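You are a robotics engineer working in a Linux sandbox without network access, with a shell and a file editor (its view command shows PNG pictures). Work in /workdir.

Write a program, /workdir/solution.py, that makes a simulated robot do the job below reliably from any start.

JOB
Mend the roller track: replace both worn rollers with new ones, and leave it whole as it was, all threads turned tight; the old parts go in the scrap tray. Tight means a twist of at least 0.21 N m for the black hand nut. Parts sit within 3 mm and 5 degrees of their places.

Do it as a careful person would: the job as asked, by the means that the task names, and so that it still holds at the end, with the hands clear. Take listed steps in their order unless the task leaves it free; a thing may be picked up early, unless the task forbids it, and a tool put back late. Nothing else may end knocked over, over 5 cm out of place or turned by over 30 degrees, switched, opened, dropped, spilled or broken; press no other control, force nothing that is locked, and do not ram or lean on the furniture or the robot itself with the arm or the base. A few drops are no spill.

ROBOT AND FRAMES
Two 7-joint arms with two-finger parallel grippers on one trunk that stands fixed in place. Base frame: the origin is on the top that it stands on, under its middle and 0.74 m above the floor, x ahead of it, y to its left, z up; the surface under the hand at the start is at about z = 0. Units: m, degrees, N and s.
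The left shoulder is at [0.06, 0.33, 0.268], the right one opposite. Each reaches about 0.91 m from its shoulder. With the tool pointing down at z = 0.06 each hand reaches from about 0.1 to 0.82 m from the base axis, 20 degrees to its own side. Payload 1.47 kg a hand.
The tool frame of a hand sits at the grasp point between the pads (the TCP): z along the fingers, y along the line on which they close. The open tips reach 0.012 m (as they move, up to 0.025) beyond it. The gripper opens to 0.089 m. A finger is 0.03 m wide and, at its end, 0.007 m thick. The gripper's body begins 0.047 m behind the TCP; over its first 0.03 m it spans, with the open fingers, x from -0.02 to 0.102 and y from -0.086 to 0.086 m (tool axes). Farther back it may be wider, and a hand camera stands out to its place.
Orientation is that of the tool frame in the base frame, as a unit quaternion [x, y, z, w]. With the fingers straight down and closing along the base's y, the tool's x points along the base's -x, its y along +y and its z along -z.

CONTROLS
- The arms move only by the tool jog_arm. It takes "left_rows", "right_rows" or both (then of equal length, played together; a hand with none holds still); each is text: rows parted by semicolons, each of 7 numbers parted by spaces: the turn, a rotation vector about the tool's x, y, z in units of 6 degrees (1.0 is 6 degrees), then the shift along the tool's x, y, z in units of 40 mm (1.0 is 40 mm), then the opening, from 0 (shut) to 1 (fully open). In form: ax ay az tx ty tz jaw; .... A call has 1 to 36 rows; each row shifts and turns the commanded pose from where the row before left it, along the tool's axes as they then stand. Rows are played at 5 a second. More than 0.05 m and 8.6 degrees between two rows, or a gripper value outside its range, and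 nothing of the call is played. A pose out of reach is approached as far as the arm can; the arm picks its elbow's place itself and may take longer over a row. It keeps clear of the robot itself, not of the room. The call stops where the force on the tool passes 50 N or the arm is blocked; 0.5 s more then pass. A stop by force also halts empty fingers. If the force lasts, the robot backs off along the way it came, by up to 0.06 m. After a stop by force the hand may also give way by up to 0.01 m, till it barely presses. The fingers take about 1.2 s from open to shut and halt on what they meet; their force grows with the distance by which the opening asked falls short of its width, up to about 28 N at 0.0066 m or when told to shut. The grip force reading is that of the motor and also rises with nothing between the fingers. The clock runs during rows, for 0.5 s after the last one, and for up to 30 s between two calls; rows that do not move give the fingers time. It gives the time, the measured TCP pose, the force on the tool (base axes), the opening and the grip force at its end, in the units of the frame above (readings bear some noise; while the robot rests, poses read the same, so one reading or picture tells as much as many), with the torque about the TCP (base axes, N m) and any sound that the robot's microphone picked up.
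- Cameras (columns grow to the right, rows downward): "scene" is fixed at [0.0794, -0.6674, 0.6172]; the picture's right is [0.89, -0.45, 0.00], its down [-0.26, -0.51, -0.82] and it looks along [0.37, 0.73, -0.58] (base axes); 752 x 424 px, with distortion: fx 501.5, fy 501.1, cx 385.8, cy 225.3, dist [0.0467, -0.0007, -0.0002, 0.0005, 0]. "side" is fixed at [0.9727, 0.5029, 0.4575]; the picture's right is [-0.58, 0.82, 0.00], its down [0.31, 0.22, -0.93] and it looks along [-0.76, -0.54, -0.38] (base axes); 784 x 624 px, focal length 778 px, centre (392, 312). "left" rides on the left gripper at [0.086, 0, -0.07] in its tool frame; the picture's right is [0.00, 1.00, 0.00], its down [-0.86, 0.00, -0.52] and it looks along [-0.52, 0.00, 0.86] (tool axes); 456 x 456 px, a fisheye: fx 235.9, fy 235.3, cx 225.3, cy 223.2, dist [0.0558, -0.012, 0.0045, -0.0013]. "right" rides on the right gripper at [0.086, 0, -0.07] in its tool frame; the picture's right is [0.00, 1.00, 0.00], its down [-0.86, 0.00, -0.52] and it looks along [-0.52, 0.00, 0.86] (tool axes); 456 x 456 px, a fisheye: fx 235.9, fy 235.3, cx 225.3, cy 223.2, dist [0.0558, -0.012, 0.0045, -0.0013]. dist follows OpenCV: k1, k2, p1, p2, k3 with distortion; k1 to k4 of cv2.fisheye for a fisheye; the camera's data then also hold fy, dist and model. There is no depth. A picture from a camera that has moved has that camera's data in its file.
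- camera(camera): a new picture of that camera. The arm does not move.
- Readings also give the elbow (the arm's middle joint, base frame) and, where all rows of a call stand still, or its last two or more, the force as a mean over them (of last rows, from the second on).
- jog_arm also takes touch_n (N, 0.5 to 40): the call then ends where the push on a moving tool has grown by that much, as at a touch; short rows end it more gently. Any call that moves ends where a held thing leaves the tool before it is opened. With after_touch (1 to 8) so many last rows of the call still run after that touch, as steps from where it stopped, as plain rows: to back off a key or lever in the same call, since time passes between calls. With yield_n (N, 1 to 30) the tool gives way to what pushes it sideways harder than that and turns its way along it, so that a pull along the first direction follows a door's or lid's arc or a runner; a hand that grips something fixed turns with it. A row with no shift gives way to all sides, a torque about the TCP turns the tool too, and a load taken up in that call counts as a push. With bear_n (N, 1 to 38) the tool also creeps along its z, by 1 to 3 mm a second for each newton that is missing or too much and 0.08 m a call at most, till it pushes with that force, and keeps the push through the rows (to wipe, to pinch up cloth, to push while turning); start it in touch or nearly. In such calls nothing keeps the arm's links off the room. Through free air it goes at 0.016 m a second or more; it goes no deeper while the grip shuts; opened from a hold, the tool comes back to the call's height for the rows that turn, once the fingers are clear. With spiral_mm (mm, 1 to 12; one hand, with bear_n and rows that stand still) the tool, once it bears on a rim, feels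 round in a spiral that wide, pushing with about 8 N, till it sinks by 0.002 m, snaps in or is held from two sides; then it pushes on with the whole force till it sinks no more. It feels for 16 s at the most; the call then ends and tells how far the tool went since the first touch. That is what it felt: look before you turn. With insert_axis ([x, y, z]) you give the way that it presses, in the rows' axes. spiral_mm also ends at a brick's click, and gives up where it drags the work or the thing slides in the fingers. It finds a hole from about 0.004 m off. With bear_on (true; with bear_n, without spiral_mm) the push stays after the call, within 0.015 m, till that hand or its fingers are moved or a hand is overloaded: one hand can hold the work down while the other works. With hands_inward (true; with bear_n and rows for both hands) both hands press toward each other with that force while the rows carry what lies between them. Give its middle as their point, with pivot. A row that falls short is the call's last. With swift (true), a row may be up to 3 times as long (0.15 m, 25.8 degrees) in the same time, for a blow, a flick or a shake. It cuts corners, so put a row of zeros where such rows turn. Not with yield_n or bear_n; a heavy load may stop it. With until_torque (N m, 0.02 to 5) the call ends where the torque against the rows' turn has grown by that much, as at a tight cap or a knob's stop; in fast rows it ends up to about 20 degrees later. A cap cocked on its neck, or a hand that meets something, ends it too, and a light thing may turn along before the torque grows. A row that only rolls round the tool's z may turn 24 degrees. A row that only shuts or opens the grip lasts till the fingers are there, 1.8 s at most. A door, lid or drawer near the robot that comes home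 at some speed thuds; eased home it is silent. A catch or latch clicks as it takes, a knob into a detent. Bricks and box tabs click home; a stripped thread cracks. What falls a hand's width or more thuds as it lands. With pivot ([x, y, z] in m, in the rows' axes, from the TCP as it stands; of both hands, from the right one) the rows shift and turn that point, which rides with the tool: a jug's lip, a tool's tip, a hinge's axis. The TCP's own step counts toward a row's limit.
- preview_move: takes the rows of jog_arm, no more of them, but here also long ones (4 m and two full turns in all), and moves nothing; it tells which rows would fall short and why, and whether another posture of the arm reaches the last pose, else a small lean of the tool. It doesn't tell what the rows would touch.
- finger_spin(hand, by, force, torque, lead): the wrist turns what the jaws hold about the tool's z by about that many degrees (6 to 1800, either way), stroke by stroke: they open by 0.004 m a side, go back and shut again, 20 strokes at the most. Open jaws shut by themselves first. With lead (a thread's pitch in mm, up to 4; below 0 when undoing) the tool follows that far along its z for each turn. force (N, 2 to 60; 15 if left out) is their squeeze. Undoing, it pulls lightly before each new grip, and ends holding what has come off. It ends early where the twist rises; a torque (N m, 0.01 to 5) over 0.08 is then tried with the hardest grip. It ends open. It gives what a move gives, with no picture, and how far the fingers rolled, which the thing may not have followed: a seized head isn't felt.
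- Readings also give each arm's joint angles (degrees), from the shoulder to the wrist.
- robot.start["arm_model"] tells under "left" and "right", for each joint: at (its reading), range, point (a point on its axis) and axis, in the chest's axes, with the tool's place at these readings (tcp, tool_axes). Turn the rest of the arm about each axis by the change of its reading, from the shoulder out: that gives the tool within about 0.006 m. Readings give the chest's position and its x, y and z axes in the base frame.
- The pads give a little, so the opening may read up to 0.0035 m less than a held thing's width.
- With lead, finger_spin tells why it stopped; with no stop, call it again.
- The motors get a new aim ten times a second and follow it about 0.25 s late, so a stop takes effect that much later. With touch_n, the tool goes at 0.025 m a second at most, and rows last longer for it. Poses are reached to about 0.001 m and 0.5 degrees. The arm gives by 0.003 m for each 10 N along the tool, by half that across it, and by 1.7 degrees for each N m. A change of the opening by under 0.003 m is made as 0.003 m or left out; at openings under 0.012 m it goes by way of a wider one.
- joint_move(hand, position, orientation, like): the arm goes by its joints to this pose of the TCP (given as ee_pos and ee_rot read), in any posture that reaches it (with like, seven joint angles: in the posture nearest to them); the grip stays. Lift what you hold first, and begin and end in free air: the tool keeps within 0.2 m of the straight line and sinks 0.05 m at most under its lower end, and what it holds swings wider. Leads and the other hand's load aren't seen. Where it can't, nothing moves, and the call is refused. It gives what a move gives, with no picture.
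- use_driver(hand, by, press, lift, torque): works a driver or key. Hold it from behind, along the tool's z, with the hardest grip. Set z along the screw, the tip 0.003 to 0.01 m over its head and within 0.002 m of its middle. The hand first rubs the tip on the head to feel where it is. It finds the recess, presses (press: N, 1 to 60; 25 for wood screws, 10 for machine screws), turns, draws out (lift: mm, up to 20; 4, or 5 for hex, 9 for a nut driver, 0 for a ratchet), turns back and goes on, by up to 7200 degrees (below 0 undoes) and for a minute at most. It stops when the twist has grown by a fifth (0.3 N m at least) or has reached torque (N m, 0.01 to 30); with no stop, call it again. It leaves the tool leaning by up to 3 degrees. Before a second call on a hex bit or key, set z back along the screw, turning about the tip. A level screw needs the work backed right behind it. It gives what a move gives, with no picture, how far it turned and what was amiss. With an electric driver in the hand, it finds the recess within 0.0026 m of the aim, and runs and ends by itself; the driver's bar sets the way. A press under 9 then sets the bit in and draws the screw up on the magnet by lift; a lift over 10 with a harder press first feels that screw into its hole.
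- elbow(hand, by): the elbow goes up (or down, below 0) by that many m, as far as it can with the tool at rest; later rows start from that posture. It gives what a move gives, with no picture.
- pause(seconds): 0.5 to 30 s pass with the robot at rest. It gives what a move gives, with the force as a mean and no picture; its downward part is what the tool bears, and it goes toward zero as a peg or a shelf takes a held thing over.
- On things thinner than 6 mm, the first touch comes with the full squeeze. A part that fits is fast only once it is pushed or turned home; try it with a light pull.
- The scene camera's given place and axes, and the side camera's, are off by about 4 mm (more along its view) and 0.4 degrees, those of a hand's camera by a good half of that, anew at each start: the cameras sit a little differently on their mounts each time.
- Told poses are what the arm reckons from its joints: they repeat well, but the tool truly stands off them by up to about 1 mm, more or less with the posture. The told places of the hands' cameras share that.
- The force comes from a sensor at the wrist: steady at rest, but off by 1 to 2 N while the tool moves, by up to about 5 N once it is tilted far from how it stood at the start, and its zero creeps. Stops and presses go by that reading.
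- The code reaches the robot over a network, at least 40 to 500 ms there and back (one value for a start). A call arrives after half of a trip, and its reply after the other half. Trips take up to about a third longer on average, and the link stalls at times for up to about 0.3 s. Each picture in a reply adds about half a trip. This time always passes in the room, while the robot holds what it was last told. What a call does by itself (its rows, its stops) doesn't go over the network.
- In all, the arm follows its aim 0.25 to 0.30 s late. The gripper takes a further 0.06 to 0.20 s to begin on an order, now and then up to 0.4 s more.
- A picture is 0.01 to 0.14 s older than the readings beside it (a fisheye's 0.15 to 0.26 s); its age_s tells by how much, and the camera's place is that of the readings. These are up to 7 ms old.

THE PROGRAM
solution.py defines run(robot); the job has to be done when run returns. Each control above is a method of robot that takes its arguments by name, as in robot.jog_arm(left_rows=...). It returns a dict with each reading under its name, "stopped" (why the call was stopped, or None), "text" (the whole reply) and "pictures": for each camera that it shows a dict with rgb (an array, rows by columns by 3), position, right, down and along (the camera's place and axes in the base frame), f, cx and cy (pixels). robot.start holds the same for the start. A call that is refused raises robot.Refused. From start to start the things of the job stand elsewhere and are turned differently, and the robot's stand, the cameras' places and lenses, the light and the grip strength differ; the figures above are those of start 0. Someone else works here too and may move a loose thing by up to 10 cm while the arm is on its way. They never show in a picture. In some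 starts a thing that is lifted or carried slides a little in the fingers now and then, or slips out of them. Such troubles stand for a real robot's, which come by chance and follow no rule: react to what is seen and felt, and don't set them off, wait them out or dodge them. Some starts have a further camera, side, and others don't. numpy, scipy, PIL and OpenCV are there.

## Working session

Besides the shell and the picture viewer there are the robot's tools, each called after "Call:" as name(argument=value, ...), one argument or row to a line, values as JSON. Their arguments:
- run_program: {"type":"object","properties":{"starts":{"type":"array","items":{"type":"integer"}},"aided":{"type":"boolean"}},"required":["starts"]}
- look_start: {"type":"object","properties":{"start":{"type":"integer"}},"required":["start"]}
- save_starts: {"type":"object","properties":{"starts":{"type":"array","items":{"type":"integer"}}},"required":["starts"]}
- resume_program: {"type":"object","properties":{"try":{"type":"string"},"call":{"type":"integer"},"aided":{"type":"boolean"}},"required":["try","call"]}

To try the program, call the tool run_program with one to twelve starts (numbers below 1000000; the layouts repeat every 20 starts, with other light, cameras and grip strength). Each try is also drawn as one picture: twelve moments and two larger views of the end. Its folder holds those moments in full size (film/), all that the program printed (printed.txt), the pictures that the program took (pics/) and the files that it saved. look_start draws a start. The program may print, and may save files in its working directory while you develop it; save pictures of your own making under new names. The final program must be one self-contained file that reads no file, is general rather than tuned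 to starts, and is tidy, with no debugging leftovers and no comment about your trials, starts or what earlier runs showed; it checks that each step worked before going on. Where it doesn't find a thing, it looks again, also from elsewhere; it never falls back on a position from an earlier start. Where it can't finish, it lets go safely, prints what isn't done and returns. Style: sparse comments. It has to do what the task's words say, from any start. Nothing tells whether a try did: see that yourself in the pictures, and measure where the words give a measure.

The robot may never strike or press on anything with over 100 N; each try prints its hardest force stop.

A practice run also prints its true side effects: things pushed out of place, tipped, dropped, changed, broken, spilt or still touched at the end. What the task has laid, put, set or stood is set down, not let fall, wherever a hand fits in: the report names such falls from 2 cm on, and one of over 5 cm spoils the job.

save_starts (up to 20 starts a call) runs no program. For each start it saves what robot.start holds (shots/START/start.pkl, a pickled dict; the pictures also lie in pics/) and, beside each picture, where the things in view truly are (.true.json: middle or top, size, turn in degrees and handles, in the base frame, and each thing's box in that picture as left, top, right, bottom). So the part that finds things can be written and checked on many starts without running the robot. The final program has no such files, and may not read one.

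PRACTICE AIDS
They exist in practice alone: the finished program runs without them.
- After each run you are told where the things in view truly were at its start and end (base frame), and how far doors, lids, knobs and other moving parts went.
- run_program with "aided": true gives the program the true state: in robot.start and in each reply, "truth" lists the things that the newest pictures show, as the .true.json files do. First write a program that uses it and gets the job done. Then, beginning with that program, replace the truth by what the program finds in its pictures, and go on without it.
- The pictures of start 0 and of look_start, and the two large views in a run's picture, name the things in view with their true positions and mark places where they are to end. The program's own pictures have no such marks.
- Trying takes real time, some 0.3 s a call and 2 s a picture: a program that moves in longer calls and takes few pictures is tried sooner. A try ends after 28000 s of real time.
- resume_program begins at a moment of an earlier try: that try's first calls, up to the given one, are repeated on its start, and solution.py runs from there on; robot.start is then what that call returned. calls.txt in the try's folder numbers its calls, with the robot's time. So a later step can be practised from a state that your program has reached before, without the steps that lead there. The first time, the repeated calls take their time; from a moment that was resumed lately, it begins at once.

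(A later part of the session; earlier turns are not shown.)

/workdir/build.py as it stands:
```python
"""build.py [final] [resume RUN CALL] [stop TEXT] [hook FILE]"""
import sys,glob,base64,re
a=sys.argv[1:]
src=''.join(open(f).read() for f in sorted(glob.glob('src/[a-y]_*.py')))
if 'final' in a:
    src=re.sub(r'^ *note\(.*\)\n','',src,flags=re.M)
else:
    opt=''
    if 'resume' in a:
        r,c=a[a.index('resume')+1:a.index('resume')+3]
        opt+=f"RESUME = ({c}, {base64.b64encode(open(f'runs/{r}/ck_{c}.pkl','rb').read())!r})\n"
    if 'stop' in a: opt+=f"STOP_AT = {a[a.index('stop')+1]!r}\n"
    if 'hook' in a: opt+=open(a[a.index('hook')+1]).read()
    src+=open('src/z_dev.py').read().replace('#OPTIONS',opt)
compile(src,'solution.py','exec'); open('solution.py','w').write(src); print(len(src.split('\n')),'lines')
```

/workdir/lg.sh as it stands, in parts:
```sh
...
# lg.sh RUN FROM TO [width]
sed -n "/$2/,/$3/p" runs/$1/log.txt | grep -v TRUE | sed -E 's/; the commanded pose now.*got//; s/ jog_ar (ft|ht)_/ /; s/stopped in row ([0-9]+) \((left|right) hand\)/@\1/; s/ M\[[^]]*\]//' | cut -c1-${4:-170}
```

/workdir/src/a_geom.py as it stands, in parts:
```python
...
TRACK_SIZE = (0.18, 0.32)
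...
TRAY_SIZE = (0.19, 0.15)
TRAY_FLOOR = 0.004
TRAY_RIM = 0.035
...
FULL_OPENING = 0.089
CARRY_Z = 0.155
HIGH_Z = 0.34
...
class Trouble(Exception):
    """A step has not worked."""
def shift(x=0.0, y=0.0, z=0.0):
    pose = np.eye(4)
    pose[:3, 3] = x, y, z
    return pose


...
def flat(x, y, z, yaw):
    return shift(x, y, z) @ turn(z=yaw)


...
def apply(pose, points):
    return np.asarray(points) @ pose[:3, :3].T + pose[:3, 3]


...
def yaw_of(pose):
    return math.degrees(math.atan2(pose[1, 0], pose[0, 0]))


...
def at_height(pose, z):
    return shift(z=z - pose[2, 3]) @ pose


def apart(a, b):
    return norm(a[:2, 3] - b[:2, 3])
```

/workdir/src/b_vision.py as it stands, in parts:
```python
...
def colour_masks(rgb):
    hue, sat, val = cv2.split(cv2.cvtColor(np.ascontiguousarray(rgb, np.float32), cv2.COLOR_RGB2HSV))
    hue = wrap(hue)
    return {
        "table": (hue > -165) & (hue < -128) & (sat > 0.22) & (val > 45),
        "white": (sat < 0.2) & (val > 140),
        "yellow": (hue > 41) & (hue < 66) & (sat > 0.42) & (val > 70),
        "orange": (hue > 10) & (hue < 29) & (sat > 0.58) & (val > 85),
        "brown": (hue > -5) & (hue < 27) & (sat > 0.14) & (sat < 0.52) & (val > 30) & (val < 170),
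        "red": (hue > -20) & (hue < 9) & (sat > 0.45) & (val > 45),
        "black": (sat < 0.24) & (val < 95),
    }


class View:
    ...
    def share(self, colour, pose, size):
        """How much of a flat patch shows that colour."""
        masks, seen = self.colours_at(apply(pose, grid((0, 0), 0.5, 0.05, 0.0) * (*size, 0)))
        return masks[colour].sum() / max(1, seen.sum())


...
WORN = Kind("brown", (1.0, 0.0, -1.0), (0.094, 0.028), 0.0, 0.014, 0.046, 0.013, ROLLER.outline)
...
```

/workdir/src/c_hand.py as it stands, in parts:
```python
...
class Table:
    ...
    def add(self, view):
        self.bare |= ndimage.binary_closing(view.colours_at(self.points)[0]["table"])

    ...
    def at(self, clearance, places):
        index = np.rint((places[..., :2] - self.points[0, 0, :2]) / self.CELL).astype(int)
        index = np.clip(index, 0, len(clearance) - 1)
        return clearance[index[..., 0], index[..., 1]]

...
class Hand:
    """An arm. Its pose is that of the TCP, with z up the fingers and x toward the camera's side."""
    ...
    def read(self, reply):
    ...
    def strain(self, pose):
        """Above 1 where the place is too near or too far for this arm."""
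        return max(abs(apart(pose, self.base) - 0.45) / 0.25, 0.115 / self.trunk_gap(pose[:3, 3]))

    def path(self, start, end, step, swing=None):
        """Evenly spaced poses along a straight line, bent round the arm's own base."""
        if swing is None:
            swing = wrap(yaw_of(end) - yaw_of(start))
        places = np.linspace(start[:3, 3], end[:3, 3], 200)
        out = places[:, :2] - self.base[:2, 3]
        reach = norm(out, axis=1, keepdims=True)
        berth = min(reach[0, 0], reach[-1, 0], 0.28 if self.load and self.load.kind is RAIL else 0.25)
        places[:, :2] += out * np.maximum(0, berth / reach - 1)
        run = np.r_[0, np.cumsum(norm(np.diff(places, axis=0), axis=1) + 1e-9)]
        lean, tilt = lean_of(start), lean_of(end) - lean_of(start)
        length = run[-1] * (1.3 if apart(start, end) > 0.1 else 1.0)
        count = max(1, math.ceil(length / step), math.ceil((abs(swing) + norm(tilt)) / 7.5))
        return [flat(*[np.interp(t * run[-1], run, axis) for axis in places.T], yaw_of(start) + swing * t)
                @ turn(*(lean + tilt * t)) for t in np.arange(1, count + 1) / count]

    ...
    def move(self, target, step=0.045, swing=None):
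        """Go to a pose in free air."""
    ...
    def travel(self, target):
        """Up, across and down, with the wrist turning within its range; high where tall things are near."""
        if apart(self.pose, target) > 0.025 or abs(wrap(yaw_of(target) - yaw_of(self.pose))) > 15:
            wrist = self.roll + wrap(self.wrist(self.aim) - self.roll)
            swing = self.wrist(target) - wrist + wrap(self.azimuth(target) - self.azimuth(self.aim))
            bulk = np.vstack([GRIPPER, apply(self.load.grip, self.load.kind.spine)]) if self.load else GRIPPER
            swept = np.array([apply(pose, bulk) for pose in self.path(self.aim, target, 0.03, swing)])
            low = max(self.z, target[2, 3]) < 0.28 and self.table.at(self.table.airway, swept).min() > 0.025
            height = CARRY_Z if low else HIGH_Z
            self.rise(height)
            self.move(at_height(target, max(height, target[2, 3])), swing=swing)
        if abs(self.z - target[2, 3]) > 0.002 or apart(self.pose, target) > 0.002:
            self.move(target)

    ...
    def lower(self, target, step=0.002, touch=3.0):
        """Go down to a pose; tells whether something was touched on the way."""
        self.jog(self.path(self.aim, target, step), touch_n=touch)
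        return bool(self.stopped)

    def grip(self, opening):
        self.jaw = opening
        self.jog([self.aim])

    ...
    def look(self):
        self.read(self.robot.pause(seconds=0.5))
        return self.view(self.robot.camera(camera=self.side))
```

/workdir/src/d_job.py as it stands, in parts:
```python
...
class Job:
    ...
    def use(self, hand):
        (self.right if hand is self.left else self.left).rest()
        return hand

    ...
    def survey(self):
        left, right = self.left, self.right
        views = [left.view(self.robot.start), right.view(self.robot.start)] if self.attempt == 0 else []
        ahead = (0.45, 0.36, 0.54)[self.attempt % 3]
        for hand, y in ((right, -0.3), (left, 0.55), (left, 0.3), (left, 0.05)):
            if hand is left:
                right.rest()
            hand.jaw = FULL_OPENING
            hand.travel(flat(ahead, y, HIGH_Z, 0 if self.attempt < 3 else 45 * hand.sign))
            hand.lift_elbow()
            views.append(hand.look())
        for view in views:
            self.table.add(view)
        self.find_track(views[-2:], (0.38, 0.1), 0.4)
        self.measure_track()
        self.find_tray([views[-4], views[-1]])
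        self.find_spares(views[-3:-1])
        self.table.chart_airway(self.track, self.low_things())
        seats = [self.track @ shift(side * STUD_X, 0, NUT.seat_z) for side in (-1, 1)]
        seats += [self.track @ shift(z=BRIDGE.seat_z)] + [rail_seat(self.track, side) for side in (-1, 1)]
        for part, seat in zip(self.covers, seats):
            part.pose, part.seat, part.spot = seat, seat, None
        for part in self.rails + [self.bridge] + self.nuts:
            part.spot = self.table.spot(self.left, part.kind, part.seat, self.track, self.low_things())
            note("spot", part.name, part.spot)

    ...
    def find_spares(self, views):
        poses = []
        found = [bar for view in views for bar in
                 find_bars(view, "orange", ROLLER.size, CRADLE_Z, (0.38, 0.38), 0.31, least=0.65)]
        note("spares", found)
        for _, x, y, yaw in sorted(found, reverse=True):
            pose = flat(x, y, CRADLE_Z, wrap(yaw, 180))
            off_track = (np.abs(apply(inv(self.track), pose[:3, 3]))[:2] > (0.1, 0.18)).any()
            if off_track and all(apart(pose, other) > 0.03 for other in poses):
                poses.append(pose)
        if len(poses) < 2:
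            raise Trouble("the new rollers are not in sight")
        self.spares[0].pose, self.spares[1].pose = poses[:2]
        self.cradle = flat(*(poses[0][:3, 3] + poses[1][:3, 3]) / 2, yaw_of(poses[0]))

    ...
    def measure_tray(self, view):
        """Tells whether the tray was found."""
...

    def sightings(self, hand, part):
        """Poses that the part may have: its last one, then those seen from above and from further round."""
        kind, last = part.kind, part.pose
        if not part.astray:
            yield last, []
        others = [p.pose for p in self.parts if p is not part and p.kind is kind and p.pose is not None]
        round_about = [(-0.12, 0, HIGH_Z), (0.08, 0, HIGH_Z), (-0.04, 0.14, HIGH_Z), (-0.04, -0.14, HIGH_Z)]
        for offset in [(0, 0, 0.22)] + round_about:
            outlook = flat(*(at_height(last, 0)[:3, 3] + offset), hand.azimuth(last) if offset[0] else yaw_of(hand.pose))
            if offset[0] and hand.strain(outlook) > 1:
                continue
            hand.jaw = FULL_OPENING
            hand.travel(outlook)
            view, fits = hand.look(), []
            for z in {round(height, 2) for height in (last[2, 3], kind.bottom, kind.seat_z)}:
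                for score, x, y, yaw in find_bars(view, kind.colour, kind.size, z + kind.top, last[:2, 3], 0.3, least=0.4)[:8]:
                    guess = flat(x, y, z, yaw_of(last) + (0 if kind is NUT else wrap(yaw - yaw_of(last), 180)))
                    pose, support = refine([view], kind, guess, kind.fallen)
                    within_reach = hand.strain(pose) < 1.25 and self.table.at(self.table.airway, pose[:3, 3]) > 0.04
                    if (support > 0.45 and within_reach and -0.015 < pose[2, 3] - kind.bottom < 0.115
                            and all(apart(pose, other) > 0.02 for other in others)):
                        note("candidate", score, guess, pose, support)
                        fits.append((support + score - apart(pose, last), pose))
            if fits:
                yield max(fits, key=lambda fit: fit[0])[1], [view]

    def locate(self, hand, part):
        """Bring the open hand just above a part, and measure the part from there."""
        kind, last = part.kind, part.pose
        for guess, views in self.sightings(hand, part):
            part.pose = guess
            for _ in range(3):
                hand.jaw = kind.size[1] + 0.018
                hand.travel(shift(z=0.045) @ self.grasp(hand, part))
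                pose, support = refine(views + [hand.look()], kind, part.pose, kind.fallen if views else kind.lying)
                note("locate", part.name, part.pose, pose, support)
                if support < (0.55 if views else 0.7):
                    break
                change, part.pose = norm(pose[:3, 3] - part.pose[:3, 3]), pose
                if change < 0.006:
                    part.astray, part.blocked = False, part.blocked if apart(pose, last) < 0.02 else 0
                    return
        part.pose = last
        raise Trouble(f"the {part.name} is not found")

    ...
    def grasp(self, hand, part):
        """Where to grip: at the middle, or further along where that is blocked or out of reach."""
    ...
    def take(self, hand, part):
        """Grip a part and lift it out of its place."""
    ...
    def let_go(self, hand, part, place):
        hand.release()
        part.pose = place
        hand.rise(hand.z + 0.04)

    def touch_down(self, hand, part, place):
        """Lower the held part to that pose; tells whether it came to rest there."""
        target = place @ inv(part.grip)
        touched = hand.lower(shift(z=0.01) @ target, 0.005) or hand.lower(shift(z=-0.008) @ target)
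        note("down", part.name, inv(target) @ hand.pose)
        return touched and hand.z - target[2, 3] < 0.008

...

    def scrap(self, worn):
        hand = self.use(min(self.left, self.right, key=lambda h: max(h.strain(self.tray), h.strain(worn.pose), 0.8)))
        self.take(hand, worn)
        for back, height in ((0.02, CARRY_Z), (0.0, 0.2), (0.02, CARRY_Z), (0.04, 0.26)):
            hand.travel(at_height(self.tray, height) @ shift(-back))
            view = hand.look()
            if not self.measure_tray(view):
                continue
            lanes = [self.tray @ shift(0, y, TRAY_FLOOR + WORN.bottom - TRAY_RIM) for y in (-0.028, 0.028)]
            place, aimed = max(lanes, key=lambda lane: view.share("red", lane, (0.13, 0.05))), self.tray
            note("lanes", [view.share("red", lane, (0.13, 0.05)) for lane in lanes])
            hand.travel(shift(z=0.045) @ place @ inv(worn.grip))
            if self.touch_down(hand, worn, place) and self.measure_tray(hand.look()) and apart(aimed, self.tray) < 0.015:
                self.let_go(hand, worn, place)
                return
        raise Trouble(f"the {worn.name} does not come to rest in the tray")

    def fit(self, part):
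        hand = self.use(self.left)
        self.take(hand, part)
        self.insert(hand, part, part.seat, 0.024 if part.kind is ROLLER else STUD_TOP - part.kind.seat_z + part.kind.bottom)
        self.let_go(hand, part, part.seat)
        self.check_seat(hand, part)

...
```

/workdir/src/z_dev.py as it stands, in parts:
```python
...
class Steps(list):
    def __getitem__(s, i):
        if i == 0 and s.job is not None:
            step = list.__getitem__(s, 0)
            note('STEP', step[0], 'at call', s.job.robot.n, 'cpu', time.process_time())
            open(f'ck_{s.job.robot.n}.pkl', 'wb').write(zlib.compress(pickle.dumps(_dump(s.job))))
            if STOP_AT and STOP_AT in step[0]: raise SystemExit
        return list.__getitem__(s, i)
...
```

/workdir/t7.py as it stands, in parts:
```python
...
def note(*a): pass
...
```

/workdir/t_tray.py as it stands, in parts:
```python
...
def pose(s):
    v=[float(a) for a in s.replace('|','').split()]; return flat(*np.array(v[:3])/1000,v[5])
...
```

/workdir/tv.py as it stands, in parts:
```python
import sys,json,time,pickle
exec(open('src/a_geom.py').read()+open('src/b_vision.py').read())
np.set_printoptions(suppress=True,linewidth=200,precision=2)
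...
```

```bash
cd /workdir && cp -r src old/src_ctx3 && python3 - <<'E'
import re
def sub(f,a,b):
    s=open(f).read(); assert s.count(a)==1,(f,a,s.count(a)); open(f,'w').write(s.replace(a,b))
sub('src/b_vision.py','(hue < 9) & (sat > 0.45) & (val > 45)','(hue < 9) & (sat > 0.32) & (val > 45)')
sub('src/c_hand.py','''    def path(self, start''','''    def ceiling(self, pose):
        return np.interp(apart(pose, self.base), (0.6, 0.69), (HIGH_Z, CARRY_Z))

    def path(self, start''')
sub('src/c_hand.py','''            self.rise(height)
            self.move(at_height(target, max(height, target[2, 3])), swing=swing)''','''            self.rise(min(height, self.ceiling(self.pose)))
            self.move(at_height(target, max(min(height, self.ceiling(target)), target[2, 3])), swing=swing)''')
sub('src/d_job.py','''            hand.jaw = FULL_OPENING
            hand.travel(outlook)
''','''            hand.jaw = FULL_OPENING
            hand.travel(at_height(outlook, min(offset[2], hand.ceiling(outlook))))
''')
sub('src/d_job.py','''                    within_reach = hand.strain(pose) < 1.25 and self.table.at(self.table.airway, pose[:3, 3]) > 0.04
                    if (support > 0.45 and within_reach and -0.015 < pose[2, 3] - kind.bottom < 0.115
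                            and all(apart(pose, other) > 0.02 for other in others)):
''','''                    if support > 0.45 and self.plausible(hand, part, pose):
''')
sub('src/d_job.py','''        others = [p.pose for p in self.parts if p is not part and p.kind is kind and p.pose is not None]
''','')
sub('src/d_job.py','''    def sightings(self, hand, part):''','''    def tray_views(self, hand):
        for back, height in ((0.02, CARRY_Z), (0.0, 0.2), (0.02, CARRY_Z), (0.04, 0.26)):
            outlook = self.tray @ shift(-back)
            hand.travel(at_height(outlook, min(height, hand.ceiling(outlook))))
            view = hand.look()
            if self.measure_tray(view):
                yield view

    def count_scrap(self, hand):
        """How many rollers lie in the tray; each hides about a tenth of its floor."""
        hand.jaw = FULL_OPENING
        for view in self.tray_views(hand):
            note("floor", view.share("red", at_height(self.tray, 0.018), (0.175, 0.135)))
            return round((1 - view.share("red", at_height(self.tray, 0.018), (0.175, 0.135))) / 0.105)
        raise Trouble("the scrap tray is not in sight")

    def plausible(self, hand, part, pose):
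        """Whether a stray part may lie in that pose and be picked up there."""
        height = pose[2, 3] - part.kind.bottom
        twins = [p.pose for p in self.parts if p is not part and p.kind is part.kind and p.pose is not None]
        return (hand.strain(pose) < 1.25 and self.table.at(self.table.airway, pose[:3, 3]) > 0.04
                and (0.02 if within(pose, self.track, TRACK_SIZE, -0.02) else -0.015) < height < 0.115
                and not within(pose, self.tray, TRAY_SIZE, 0.01) and all(apart(pose, twin) > 0.02 for twin in twins))

    def sightings(self, hand, part):''')
sub('src/a_geom.py','''    return norm(a[:2, 3] - b[:2, 3])
''','''    return norm(a[:2, 3] - b[:2, 3])


def within(pose, frame, size, margin):
    return (np.abs(apply(inv(frame), pose[:3, 3]))[:2] < np.array(size) / 2 + margin).all()
''')
sub('src/d_job.py','''            off_track = (np.abs(apply(inv(self.track), pose[:3, 3]))[:2] > (0.1, 0.18)).any()
            if off_track and all(''','''            if not within(pose, self.track, TRACK_SIZE, 0.015) and all(''')
sub('src/d_job.py','''                hand.travel(shift(z=0.045) @ self.grasp(hand, part))
''','''                above = shift(z=0.045) @ self.grasp(hand, part)
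                hand.travel(at_height(above, max(above[2, 3], CARRY_Z)) if views else above)
                if views and hand.lower(above, 0.005, 4.0):
                    hand.rise(hand.z + 0.01)
''')
s=open('src/d_job.py').read()
a=s.index('    def scrap(self, worn):'); b=s.index('    def fit(self, part):')
s=s[:a]+'''    def lay_in_tray(self, hand, worn):
        for view in self.tray_views(hand):
            lanes = [self.tray @ shift(0, y, TRAY_FLOOR + WORN.bottom - TRAY_RIM) for y in (-0.028, 0.028)]
            place, aimed = max(lanes, key=lambda lane: view.share("red", lane, (0.13, 0.05))), self.tray
            note("lanes", [view.share("red", lane, (0.13, 0.05)) for lane in lanes])
            hand.travel(shift(z=0.045) @ place @ inv(worn.grip))
            if self.touch_down(hand, worn, place) and self.measure_tray(hand.look()) and apart(aimed, self.tray) < 0.015:
                self.let_go(hand, worn, place)
                return
        raise Trouble(f"the {worn.name} does not come to rest in the tray")

    def scrap(self, worn):
        def hand_for(*places):
            return self.use(min(self.left, self.right, key=lambda hand: max(0.8, *map(hand.strain, places))))

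        if worn.astray and self.count_scrap(hand_for(self.tray)) > self.worn.index(worn):
            return
        hand = hand_for(self.tray, worn.pose)
        self.take(hand, worn)
        self.lay_in_tray(hand, worn)
        worn.astray = True
        if self.count_scrap(hand) <= self.worn.index(worn):
            raise Trouble(f"the {worn.name} is not seen in the tray")

'''+s[b:]
open('src/d_job.py','w').write(s)
E
cat > hook_drop.py <<'E'
import random
def hook(job):
    rng = random.Random(str(job.robot.start['left_ee_pos']) + 'SEED')
    done = set()
    def want(phase, part):
        key = (list.__getitem__(job.steps, 0)[0], phase)
        if key in done: return False
        done.add(key)
        return rng.random() < PROB(key[0], phase, part)
    def drop(hand):
        part, hand.load = hand.load, None
        note('DROP', part.name, hand.pose)
        hand.grip(part.kind.size[1] + 0.008)
        part.pose, part.astray = flat(*hand.pose[:2, 3], part.pose[2, 3], yaw_of(hand.pose)), True
        raise Trouble('test drop')
    rise, down, inh = Hand.rise, Job.touch_down, Job.in_hand
    def my_rise(s, z, step=0.03):
        if s.load and step == 0.008 and want('lift', s.load):
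            s.move(at_height(s.aim, s.z + rng.uniform(0.02, 0.034)), 0.008); drop(s)
        rise(s, z, step)
    def my_down(s, hand, part, place):
        if want('down', part):
            hand.lower(shift(z=rng.uniform(0.02, 0.032)) @ place @ inv(part.grip), 0.005); drop(hand)
        return down(s, hand, part, place)
    def my_inh(s, hand, part):
        inh(s, hand, part)
        if apart(hand.pose, part.seat) < 0.06 and want('insert', part): drop(hand)
    Hand.rise, Job.touch_down, Job.in_hand = my_rise, my_down, my_inh
def PROB(step, phase, part): return 0 if 'take off' in step else 0.4
E
python3 build.py hook hook_drop.py
```

```text
1170 lines
```

Call:
run_program(
  starts=[12,2,23,25,27,31],
  aided=true,
)

```text
start 12: the program ran to its end; ended at 739 s after 215 calls; force stops 0; side effects: none; picture: runs/013_start12/film.png
truly, at the start (base frame, m): orange roller middle [0.28, 0.23, 0.046], turned -90.0 degrees; orange roller middle [0.219, 0.429, 0.025], turned -71.0 degrees; orange roller middle [0.28, 0.126, 0.046], turned -90.0 degrees; orange roller middle [0.239, 0.373, 0.025], turned -71.0 degrees; orange roller middle [0.28, 0.022, 0.046], turned -90.0 degrees; orange roller middle [0.28, -0.03, 0.046], turned -90.0 degrees; white guide rail middle [0.221, 0.1, 0.064], turned -90.0 degrees; white guide rail middle [0.339, 0.1, 0.064], turned -90.0 degrees; yellow sensor bridge middle [0.28, 0.1, 0.089], turned -90.0 degrees; black hand nut middle [0.221, 0.1, 0.094], turned -90.0 degrees; black hand nut middle [0.339, 0.1, 0.094], turned -90.0 degrees; worn roller middle [0.28, 0.178, 0.046], turned -90.0 degrees; worn roller middle [0.28, 0.074, 0.046], turned -90.0 degrees; scrap top [0.21, -0.178, 0.004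], turned -110.0 degrees; leaflet middle [0.487, 0.175, 0.133], turned -88.0 degrees; scrap tray middle [0.21, -0.178, 0.018], turned -110.0 degrees
truly, at the end (base frame, m): orange roller middle [0.28, 0.23, 0.046], turned -90.0 degrees; orange roller middle [0.219, 0.429, 0.025], turned -71.0 degrees; orange roller middle [0.28, 0.126, 0.046], turned -90.0 degrees; orange roller middle [0.239, 0.373, 0.025], turned -71.0 degrees; orange roller middle [0.28, 0.022, 0.046], turned -90.0 degrees; orange roller middle [0.28, -0.03, 0.046], turned -90.0 degrees; white guide rail middle [0.275, 0.589, 0.009], turned -40.0 degrees; white guide rail middle [0.41, 0.619, 0.009], turned -60.0 degrees; yellow sensor bridge middle [0.529, 0.589, 0.016], turned -170.0 degrees; black hand nut middle [0.111, 0.634, 0.009], turned -50.0 degrees; black hand nut middle [0.409, -0.175, 0.009], turned -171.0 degrees; worn roller middle [0.219, -0.151, 0.018], turned -109.0 degrees; worn roller middle [0.199, -0.205, 0.018], turned -110.0 degrees; scrap top [0.21, -0.178, 0.004], turned -110.0 degrees; roller cradle middle [0.229, 0.401, 0.014], turned -71.0 degrees; leaflet middle [0.487, 0.175, 0.133], turned -88.0 degrees
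While trying to scrap the first worn roller: test drop
While trying to scrap the first worn roller: test drop
While trying to fit the first new roller: the left arm does not reach [0.22 0.43 0.08]
While trying to fit the first new roller: the left arm does not reach [0.22 0.43 0.08]
While trying to fit the first new roller: the left arm does not reach [0.22 0.43 0.08]
While trying to fit the first new roller: the left arm does not reach [0.22 0.43 0.08]
While trying to fit the first new roller: the left arm does not reach [0.22 0.43 0.08]
While trying to fit the first new roller: the left arm does not reach [0.22 0.43 0.08]
Not done: fit the first new roller; fit the second new roller; fit the far rail; fit the near rail; fit the bridge; tighten the near nut; tighten the far nut; check the finished track

start 2: the program ran to its end; ended at 1700 s after 462 calls; force stops 0; side effects: none; picture: runs/013_start2/film.png
truly, at the start (base frame, m): orange roller middle [0.43, 0.33, 0.046], turned -90.0 degrees; orange roller middle [0.344, 0.502, 0.025], turned -76.0 degrees; orange roller middle [0.43, 0.226, 0.046], turned -90.0 degrees; orange roller middle [0.359, 0.444, 0.025], turned -76.0 degrees; orange roller middle [0.43, 0.122, 0.046], turned -90.0 degrees; orange roller middle [0.43, 0.07, 0.046], turned -90.0 degrees; white guide rail middle [0.371, 0.2, 0.064], turned -90.0 degrees; white guide rail middle [0.489, 0.2, 0.064], turned -90.0 degrees; yellow sensor bridge middle [0.43, 0.2, 0.089], turned -90.0 degrees; black hand nut middle [0.371, 0.2, 0.094], turned -90.0 degrees; black hand nut middle [0.489, 0.2, 0.094], turned -90.0 degrees; worn roller middle [0.43, 0.278, 0.046], turned -90.0 degrees; worn roller middle [0.43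, 0.174, 0.046], turned -90.0 degrees; scrap top [0.402, -0.097, 0.004], turned -56.0 degrees; scrap tray middle [0.402, -0.097, 0.018], turned -56.0 degrees; roller cradle middle [0.351, 0.473, 0.014], turned -76.0 degrees
truly, at the end (base frame, m): orange roller middle [0.43, 0.33, 0.046], turned -90.0 degrees; orange roller middle [0.43, 0.278, 0.046], turned -90.0 degrees; orange roller middle [0.43, 0.226, 0.046], turned -90.0 degrees; orange roller middle [0.43, 0.174, 0.046], turned -90.0 degrees; orange roller middle [0.43, 0.122, 0.046], turned -90.0 degrees; orange roller middle [0.43, 0.07, 0.046], turned -90.0 degrees; white guide rail middle [0.371, 0.199, 0.064], turned -90.0 degrees; white guide rail middle [0.489, 0.199, 0.064], turned -90.0 degrees; yellow sensor bridge middle [0.431, 0.199, 0.089], turned -90.0 degrees; black hand nut middle [0.371, 0.2, 0.094], turned 118.0 degrees; black hand nut middle [0.489, 0.2, 0.094], turned -116.0 degrees; worn roller middle [0.386, -0.073, 0.018], turned -56.0 degrees; worn roller middle [0.419, -0.127, 0.018], turned -54.0 degrees; scrap top [0.402, -0.097, 0.004], turned -56.0 degrees; roller cradle middle [0.351, 0.473, 0.014], turned -76.0 degrees
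While trying to scrap the first worn roller: test drop
While trying to scrap the first worn roller: test drop
While trying to fit the first new roller: test drop
While trying to fit the far rail: test drop
While trying to fit the near rail: test drop
While trying to tighten the near nut: test drop
While trying to tighten the near nut: test drop
While trying to tighten the near nut: the near nut has not come off
While trying to check the finished track: the track does not look whole
While trying to check the finished track: the track does not look whole
The track is mended.

start 23: the program ran to its end; ended at 2874 s after 527 calls; force stops 0; side effects: none; picture: runs/013_start23/film.png
truly, at the start (base frame, m): orange roller middle [0.38, 0.18, 0.046], turned -90.0 degrees; orange roller middle [0.419, 0.342, 0.025], turned -94.0 degrees; orange roller middle [0.38, 0.076, 0.046], turned -90.0 degrees; orange roller middle [0.414, 0.282, 0.025], turned -94.0 degrees; orange roller middle [0.38, -0.028, 0.046], turned -90.0 degrees; orange roller middle [0.38, -0.08, 0.046], turned -90.0 degrees; white guide rail middle [0.321, 0.05, 0.064], turned -90.0 degrees; white guide rail middle [0.439, 0.05, 0.064], turned -90.0 degrees; yellow sensor bridge middle [0.38, 0.05, 0.089], turned -90.0 degrees; black hand nut middle [0.321, 0.05, 0.094], turned -90.0 degrees; black hand nut middle [0.439, 0.05, 0.094], turned -90.0 degrees; worn roller middle [0.38, 0.128, 0.046], turned -90.0 degrees; worn roller middle [0.38, 0.024, 0.046], turned -90.0 degrees; scrap top [0.334, -0.221, 0.004], turned -112.0 degrees; scrap tray middle [0.334, -0.221, 0.018], turned -112.0 degrees; leaflet middle [0.634, 0.117, 0.133], turned -88.0 degrees
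truly, at the end (base frame, m): orange roller middle [0.38, 0.18, 0.046], turned -90.0 degrees; orange roller middle [0.38, 0.024, 0.046], turned -90.0 degrees; orange roller middle [0.38, 0.076, 0.046], turned -90.0 degrees; orange roller middle [0.38, 0.128, 0.046], turned -90.0 degrees; orange roller middle [0.38, -0.028, 0.046], turned -90.0 degrees; orange roller middle [0.38, -0.08, 0.046], turned -90.0 degrees; white guide rail middle [0.321, 0.05, 0.064], turned -90.0 degrees; white guide rail middle [0.439, 0.05, 0.064], turned -90.0 degrees; yellow sensor bridge middle [0.381, 0.05, 0.089], turned -89.0 degrees; black hand nut middle [0.321, 0.05, 0.094], turned -69.0 degrees; black hand nut middle [0.426, 0.53, 0.009], turned -80.0 degrees; worn roller middle [0.344, -0.193, 0.018], turned -112.0 degrees; worn roller middle [0.323, -0.246, 0.018], turned -112.0 degrees; scrap top [0.334, -0.221, 0.004], turned -112.0 degrees; scrap tray middle [0.334, -0.221, 0.018], turned -112.0 degrees; roller cradle middle [0.416, 0.312, 0.014], turned -94.0 degrees
While trying to take off the near nut: the near nut has slipped out of the fingers
While trying to scrap the second worn roller: test drop
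While trying to scrap the second worn roller: test drop
While trying to fit the first new roller: test drop
While trying to fit the far rail: test drop
While trying to fit the bridge: test drop
While trying to tighten the near nut: the near nut has not become tight
While trying to tighten the near nut: the near nut has not become tight
While trying to tighten the near nut: the near nut has not become tight
While trying to tighten the near nut: the near nut has not become tight
While trying to tighten the near nut: the near nut has not become tight
While trying to tighten the near nut: the near nut has not become tight
Not done: tighten the near nut; tighten the far nut; check the finished track

start 25: the program ran to its end; ended at 1385 s after 448 calls; force stops 0; side effects: none; picture: runs/013_start25/film.png
truly, at the start (base frame, m): orange roller middle [0.38, 0.28, 0.046], turned -90.0 degrees; orange roller middle [0.386, 0.488, 0.025], turned -109.0 degrees; orange roller middle [0.38, 0.176, 0.046], turned -90.0 degrees; orange roller middle [0.366, 0.431, 0.025], turned -109.0 degrees; orange roller middle [0.38, 0.072, 0.046], turned -90.0 degrees; orange roller middle [0.38, 0.02, 0.046], turned -90.0 degrees; white guide rail middle [0.321, 0.15, 0.064], turned -90.0 degrees; white guide rail middle [0.439, 0.15, 0.064], turned -90.0 degrees; yellow sensor bridge middle [0.38, 0.15, 0.089], turned -90.0 degrees; black hand nut middle [0.321, 0.15, 0.094], turned -90.0 degrees; black hand nut middle [0.439, 0.15, 0.094], turned -90.0 degrees; worn roller middle [0.38, 0.228, 0.046], turned -90.0 degrees; worn roller middle [0.38, 0.124, 0.046], turned -90.0 degrees; scrap top [0.326, -0.155, 0.004], turned -80.0 degrees; leaflet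 middle [0.657, 0.179, 0.133], turned -98.0 degrees; roller cradle middle [0.376, 0.46, 0.014], turned -109.0 degrees
truly, at the end (base frame, m): orange roller middle [0.38, 0.28, 0.046], turned -90.0 degrees; orange roller middle [0.381, 0.124, 0.046], turned -90.0 degrees; orange roller middle [0.38, 0.176, 0.046], turned -90.0 degrees; orange roller middle [0.379, 0.228, 0.046], turned -90.0 degrees; orange roller middle [0.38, 0.072, 0.046], turned -90.0 degrees; orange roller middle [0.38, 0.02, 0.046], turned -90.0 degrees; white guide rail middle [0.322, 0.149, 0.064], turned -90.0 degrees; white guide rail middle [0.439, 0.149, 0.064], turned -90.0 degrees; yellow sensor bridge middle [0.381, 0.15, 0.089], turned -90.0 degrees; black hand nut middle [0.321, 0.15, 0.094], turned -120.0 degrees; black hand nut middle [0.439, 0.15, 0.094], turned -112.0 degrees; worn roller middle [0.321, -0.127, 0.018], turned -81.0 degrees; worn roller middle [0.331, -0.181, 0.018], turned -80.0 degrees; scrap top [0.326, -0.155, 0.004], turned -80.0 degrees; roller cradle middle [0.376, 0.46, 0.014], turned -109.0 degrees
While trying to fit the first new roller: test drop
While trying to fit the near rail: test drop
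While trying to fit the near rail: test drop
While trying to fit the bridge: test drop
While trying to tighten the near nut: test drop
While trying to tighten the far nut: test drop
The track is mended.

start 27: the program ran to its end; ended at 2009 s after 491 calls; force stops 0; side effects: none; picture: runs/013_start27/film.png
truly, at the start (base frame, m): orange roller middle [0.38, 0.28, 0.046], turned -90.0 degrees; orange roller middle [0.432, 0.475, 0.025], turned -95.0 degrees; orange roller middle [0.38, 0.176, 0.046], turned -90.0 degrees; orange roller middle [0.427, 0.415, 0.025], turned -95.0 degrees; orange roller middle [0.38, 0.072, 0.046], turned -90.0 degrees; orange roller middle [0.38, 0.02, 0.046], turned -90.0 degrees; white guide rail middle [0.321, 0.15, 0.064], turned -90.0 degrees; white guide rail middle [0.439, 0.15, 0.064], turned -90.0 degrees; yellow sensor bridge middle [0.38, 0.15, 0.089], turned -90.0 degrees; black hand nut middle [0.321, 0.15, 0.094], turned -90.0 degrees; black hand nut middle [0.439, 0.15, 0.094], turned -90.0 degrees; worn roller middle [0.38, 0.228, 0.046], turned -90.0 degrees; worn roller middle [0.38, 0.124, 0.046], turned -90.0 degrees; scrap top [0.46, -0.131, 0.004], turned -80.0 degrees; roller cradle middle [0.429, 0.445, 0.014], turned -95.0 degrees; scrap tray middle [0.46, -0.131, 0.018], turned -80.0 degrees
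truly, at the end (base frame, m): orange roller middle [0.38, 0.28, 0.046], turned -90.0 degrees; orange roller middle [0.38, 0.228, 0.046], turned -90.0 degrees; orange roller middle [0.38, 0.176, 0.046], turned -90.0 degrees; orange roller middle [0.379, 0.124, 0.046], turned -90.0 degrees; orange roller middle [0.38, 0.072, 0.046], turned -90.0 degrees; orange roller middle [0.38, 0.02, 0.046], turned -90.0 degrees; white guide rail middle [0.322, 0.149, 0.064], turned -90.0 degrees; white guide rail middle [0.439, 0.15, 0.064], turned -90.0 degrees; yellow sensor bridge middle [0.381, 0.15, 0.089], turned -90.0 degrees; black hand nut middle [0.321, 0.15, 0.094], turned 112.0 degrees; black hand nut middle [0.439, 0.15, 0.094], turned -128.0 degrees; worn roller middle [0.455, -0.104, 0.018], turned -80.0 degrees; worn roller middle [0.463, -0.159, 0.018], turned -79.0 degrees; scrap top [0.46, -0.131, 0.004], turned -80.0 degrees; roller cradle middle [0.429, 0.445, 0.014], turned -95.0 degrees
While trying to scrap the first worn roller: test drop
While trying to fit the first new roller: test drop
While trying to fit the first new roller: test drop
While trying to fit the far rail: test drop
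While trying to tighten the near nut: test drop
While trying to tighten the near nut: the near nut has not come off
While trying to tighten the near nut: the near nut has not come off
While trying to tighten the far nut: test drop
While trying to tighten the far nut: the far nut has not come off
The track is mended.

start 31: the program ran to its end; ended at 1644 s after 642 calls; force stops 0; side effects: none; picture: runs/013_start31/film.png
truly, at the start (base frame, m): orange roller middle [0.28, 0.13, 0.046], turned -90.0 degrees; orange roller middle [0.346, 0.325, 0.025], turned -121.0 degrees; orange roller middle [0.28, 0.026, 0.046], turned -90.0 degrees; orange roller middle [0.315, 0.273, 0.025], turned -121.0 degrees; orange roller middle [0.28, -0.078, 0.046], turned -90.0 degrees; orange roller middle [0.28, -0.13, 0.046], turned -90.0 degrees; white guide rail middle [0.221, 0.0, 0.064], turned -90.0 degrees; white guide rail middle [0.339, 0.0, 0.064], turned -90.0 degrees; yellow sensor bridge middle [0.28, 0.0, 0.089], turned -90.0 degrees; black hand nut middle [0.221, 0.0, 0.094], turned -90.0 degrees; black hand nut middle [0.339, 0.0, 0.094], turned -90.0 degrees; worn roller middle [0.28, 0.078, 0.046], turned -90.0 degrees; worn roller middle [0.28, -0.026, 0.046], turned -90.0 degrees; scrap top [0.274, -0.339, 0.004], turned -96.0 degrees; leaflet middle [0.553, 0.006, 0.133], turned -92.0 degrees; roller cradle middle [0.331, 0.299, 0.014], turned -121.0 degrees
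truly, at the end (base frame, m): orange roller middle [0.28, 0.13, 0.046], turned -90.0 degrees; orange roller middle [0.279, 0.078, 0.046], turned -90.0 degrees; orange roller middle [0.28, 0.026, 0.046], turned -90.0 degrees; orange roller middle [0.279, -0.026, 0.046], turned -90.0 degrees; orange roller middle [0.28, -0.078, 0.046], turned -90.0 degrees; orange roller middle [0.28, -0.13, 0.046], turned -90.0 degrees; white guide rail middle [0.221, 0.0, 0.064], turned -90.0 degrees; white guide rail middle [0.339, 0.0, 0.064], turned -90.0 degrees; yellow sensor bridge middle [0.281, 0.0, 0.089], turned -90.0 degrees; black hand nut middle [0.489, 0.398, 0.015], turned -135.0 degrees; black hand nut middle [0.56, 0.321, 0.009], turned -2.0 degrees; worn roller middle [0.272, -0.366, 0.018], turned -96.0 degrees; worn roller middle [0.277, -0.311, 0.018], turned -96.0 degrees; scrap top [0.274, -0.339, 0.004], turned -96.0 degrees; roller cradle middle [0.331, 0.299, 0.014], turned -121.0 degrees; leaflet middle [0.553, 0.006, 0.133], turned -92.0 degrees
While trying to scrap the first worn roller: test drop
While trying to fit the first new roller: test drop
While trying to fit the second new roller: test drop
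While trying to fit the second new roller: test drop
While trying to fit the far rail: test drop
While trying to fit the near rail: test drop
While trying to fit the bridge: test drop
While trying to tighten the near nut: test drop
While trying to tighten the near nut: the near nut is not found
While trying to tighten the near nut: the near nut is not found
While trying to tighten the near nut: the near nut is not found
While trying to tighten the near nut: the near nut is not found
While trying to tighten the near nut: the near nut is not found
Not done: tighten the near nut; tighten the far nut; check the finished track
```

```bash
cd /workdir && sed -n '/STEP take off the near nut/,/STEP take off the far nut/p' runs/013_start23/log.txt | sed -E 's/; the commanded pose now.*got//; s/ jog_ar (ft|ht)_/ /; s/ M\[[^]]*\]//; s/^   TRUE.*(nut\[[^ ]* nut\[[^ ]*).*/   T \1/' | cut -c1-260
```

```text
## STEP take off the near nut at call 31 cpu 11.677
32 [63] l rows=13 <320.3 49.3 158.2 | -0.1 -0.0 -0.2> F[0.1, -0.1, 0.0] w0.05 g0 q[-12 141  44]  
34 [64] l camera  <320.7 49.3 158.3 | -0.1 -0.0 -0.3> F[0.3, -0.5, 0.0] w0.05 g0 q[-11 141  44]  
   TRUE roller[380, 180, 46]@-90/90 roller[419, 342, 25]@-94/90 roller[380, 76, 46]@-90/90 roller[414, 282, 25]@-94/90 roller[380, -28, 46]@-90/90 roller[380, -80, 46]@-90/90 rail[321, 50, 64]@-90/0 rail[439, 50, 64]@-90/0 bridge[380, 50, 89]@-90/0 nut[321, 50
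## locate near nut <320.6 49.9 94.0 | 0.0 0.0 0.0> <320.4 49.9 94.0 | 0.0 0.0 0.0> 0.976
35 [65] l rows=1 <320.3 49.6 148.0 | 0.0 0.0 -0.3> F[0.1, 0.1, 0.1] w0.05 g0 q[-10 142  44]  
36 [67] l rows=7,touch_n=4.0 <320.5 49.8 112.9 | 0.0 0.0 0.2> F[0.2, -0.1, 0.4] w0.05 g0 q[ -6 144  46]  
37 [69] l rows=1 <320.4 50.0 112.9 | 0.0 0.0 0.2> F[0.0, 1.1, 0.9] w0.0318 g28 q[ -6 144  46]  
38 [135] l finger by=-1800,force=15,lead=-1.25,torque=0.8 <321.0 49.7 115.7 | 0.0 -0.7 110.5> F[0.3, -0.2, 0.2] w0.0479 g0 q[ -7 144 154]  ['fingers rolled: -830.0', 'strokes: 6']
39 [198] l finger by=-1800,force=15,lead=-1.25,torque=0.8 <321.4 49.8 118.1 | 0.9 -0.1 110.4> F[0.1, -0.3, 0.1] w0.0479 g0 q[ -7 144 152]  ['fingers rolled: -720.0', 'strokes: 5']
40 [260] l finger by=-1800,force=15,lead=-1.25,torque=0.8 <320.7 50.6 125.4 | 0.2 0.1 110.4> F[0.3, -0.1, 0.1] w0.0318 g28 q[ -9 144 152] it has come off its thread and is still held ['fingers rolled: -720.0', 'strokes: 5']
41 [262] l rows=7 <321.0 50.5 175.1 | 0.3 0.2 110.4> F[0.4, -0.2, -0.4] w0.0318 g28 q[-15 140 149]  
42 [267] l rows=21 <168.1 634.3 154.8 | -0.1 -0.0 -39.8> F[0.6, -0.6, 0.1] w0.0 g1 q[-61 148 -66] stopped in row 21 (left hand): the held thing left the tool; the commanded pose is now the measured one ['heard: thud']
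## TROUBLE take off the near nut the near nut has slipped out of the fingers
43 [269] l rows=1 <168.2 634.2 154.8 | -0.1 -0.0 -39.8> F[0.5, -0.4, -0.2] w0.0119 g0 q[-61 148 -66]  
## STEP take off the near nut at call 43 cpu 11.855
44 [270] l rows=2 <168.2 634.3 220.6 | -0.1 -0.0 -39.8> F[0.4, -0.3, -0.1] w0.0889 g0 q[-61 141 -67]  
46 [272] l camera  <168.2 634.2 220.5 | -0.1 -0.0 -39.8> F[0.1, -0.3, -0.2] w0.0889 g0 q[-61 141 -67]  
   TRUE roller[380, 180, 46]@-90/90 roller[419, 342, 25]@-94/90 roller[380, 76, 46]@-90/90 roller[414, 282, 25]@-94/90 roller[380, -28, 46]@-90/90 roller[380, -80, 46]@-90/90 rail[321, 50, 64]@-90/0 rail[439, 50, 64]@-90/0 bridge[380, 50, 89]@-90/0 nut[48, 558
## candidate 0.538 <112.1 738.3 90.0 | 0.0 0.0 -39.8> <99.1 750.5 85.9 | -0.3 -0.2 -39.8> 0.452
## candidate 0.619 <54.1 558.3 10.0 | 0.0 0.0 -39.8> <50.0 558.0 9.2 | -0.2 0.2 -39.8> 1.000
47 [275] l rows=5 <50.4 557.8 154.3 | 0.0 -0.1 -39.8> F[-0.1, -0.3, 0.0] w0.05 g0 q[-85 162 -81]  
48 [279] l rows=17,touch_n=4.0 <49.9 558.3 73.6 | -0.1 -0.0 -39.8> F[0.4, -0.2, 0.4] w0.05 g0 q[-84 169 -81]  
50 [280] l camera  <49.9 558.3 73.6 | -0.1 -0.0 -39.8> F[0.5, -0.2, 0.2] w0.05 g0 q[-84 169 -81]  
   TRUE roller[380, 180, 46]@-90/90 roller[419, 342, 25]@-94/90 roller[380, 76, 46]@-90/90 roller[414, 282, 25]@-94/90 roller[380, -28, 46]@-90/90 roller[380, -80, 46]@-90/90 rail[321, 50, 64]@-90/0 rail[439, 50, 64]@-90/0 bridge[380, 50, 89]@-90/0 nut[48, 558
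## locate near nut <50.0 558.0 9.2 | -0.2 0.2 -39.8> <47.6 557.6 4.7 | -0.6 -1.1 -39.8> 1.000
51 [281] l rows=1 <47.5 558.2 58.9 | -0.3 0.0 -39.8> F[0.0, -0.3, 0.0] w0.05 g0 q[-83 169 -82]  
52 [283] l rows=7,touch_n=4.0 <47.5 557.7 24.0 | -0.1 -0.0 -39.8> F[0.3, 0.0, 0.2] w0.05 g0 q[-81 170 -81]  
53 [285] l rows=1 <47.3 558.1 25.0 | -0.1 -0.0 -39.8> F[0.0, -0.1, 2.4] w0.0308 g28 q[-81 170 -81]  
54 [287] l rows=7 <48.0 558.1 74.7 | 0.0 0.0 -39.8> F[0.3, -0.2, -0.5] w0.0308 g27 q[-84 169 -82]  
55 [288] l rows=3 <47.6 557.4 154.5 | 0.0 0.0 -39.8> F[0.5, 0.0, -0.4] w0.0308 g27 q[-85 162 -82]  
56 [290] l rows=5 <169.8 635.3 154.9 | 0.2 0.3 -40.2> F[0.6, -0.4, -0.2] w0.0308 g28 q[-63 147 -65]  
57 [291] l rows=2 <169.4 635.1 73.9 | 0.1 -0.1 -40.2> F[0.2, 0.0, -0.1] w0.0308 g28 q[-62 152 -62]  
59 [292] l camera  <169.6 635.0 74.2 | 0.1 -0.1 -40.2> F[0.2, -0.1, -0.1] w0.0308 g28 q[-62 152 -62]  
   TRUE roller[380, 180, 46]@-90/90 roller[419, 342, 25]@-94/90 roller[380, 76, 46]@-90/90 roller[414, 282, 25]@-94/90 roller[380, -28, 46]@-90/90 roller[380, -80, 46]@-90/90 rail[321, 50, 64]@-90/0 rail[439, 50, 64]@-90/0 bridge[380, 50, 89]@-90/0 nut[170, 63
## in hand near nut <0.6 0.0 -20.3 | 0.0 0.0 0.0> <-0.5 -0.5 -20.7 | -0.0 3.0 0.0> 0.767
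60 [295] l rows=7,touch_n=3.0 <169.8 636.0 40.0 | 0.2 -3.1 -40.0> F[0.2, -0.4, -0.2] w0.0308 g28 q[-63 151 -62]  
61 [298] l rows=10,touch_n=3.0 <169.7 636.2 25.7 | 0.2 -3.1 -40.0> F[-0.1, 0.1, 0.3] w0.0308 g28 q[-62 151 -61] stopped in row 10 (left hand): TOUCH 
## down near nut <-0.7 0.3 -4.0 | 0.2 -0.1 -0.0>
62 [299] l rows=1 <169.7 636.1 25.7 | 0.2 -3.1 -40.0> F[0.0, -0.3, 0.0] w0.0427 g0 q[-62 151 -61]  
63 [300] l rows=2 <169.9 635.3 65.5 | 0.2 -3.1 -40.0> F[0.1, -0.3, 0.2] w0.0427 g0 q[-62 151 -64]  
## STEP take off the far nut at call 63 cpu 12.865
```

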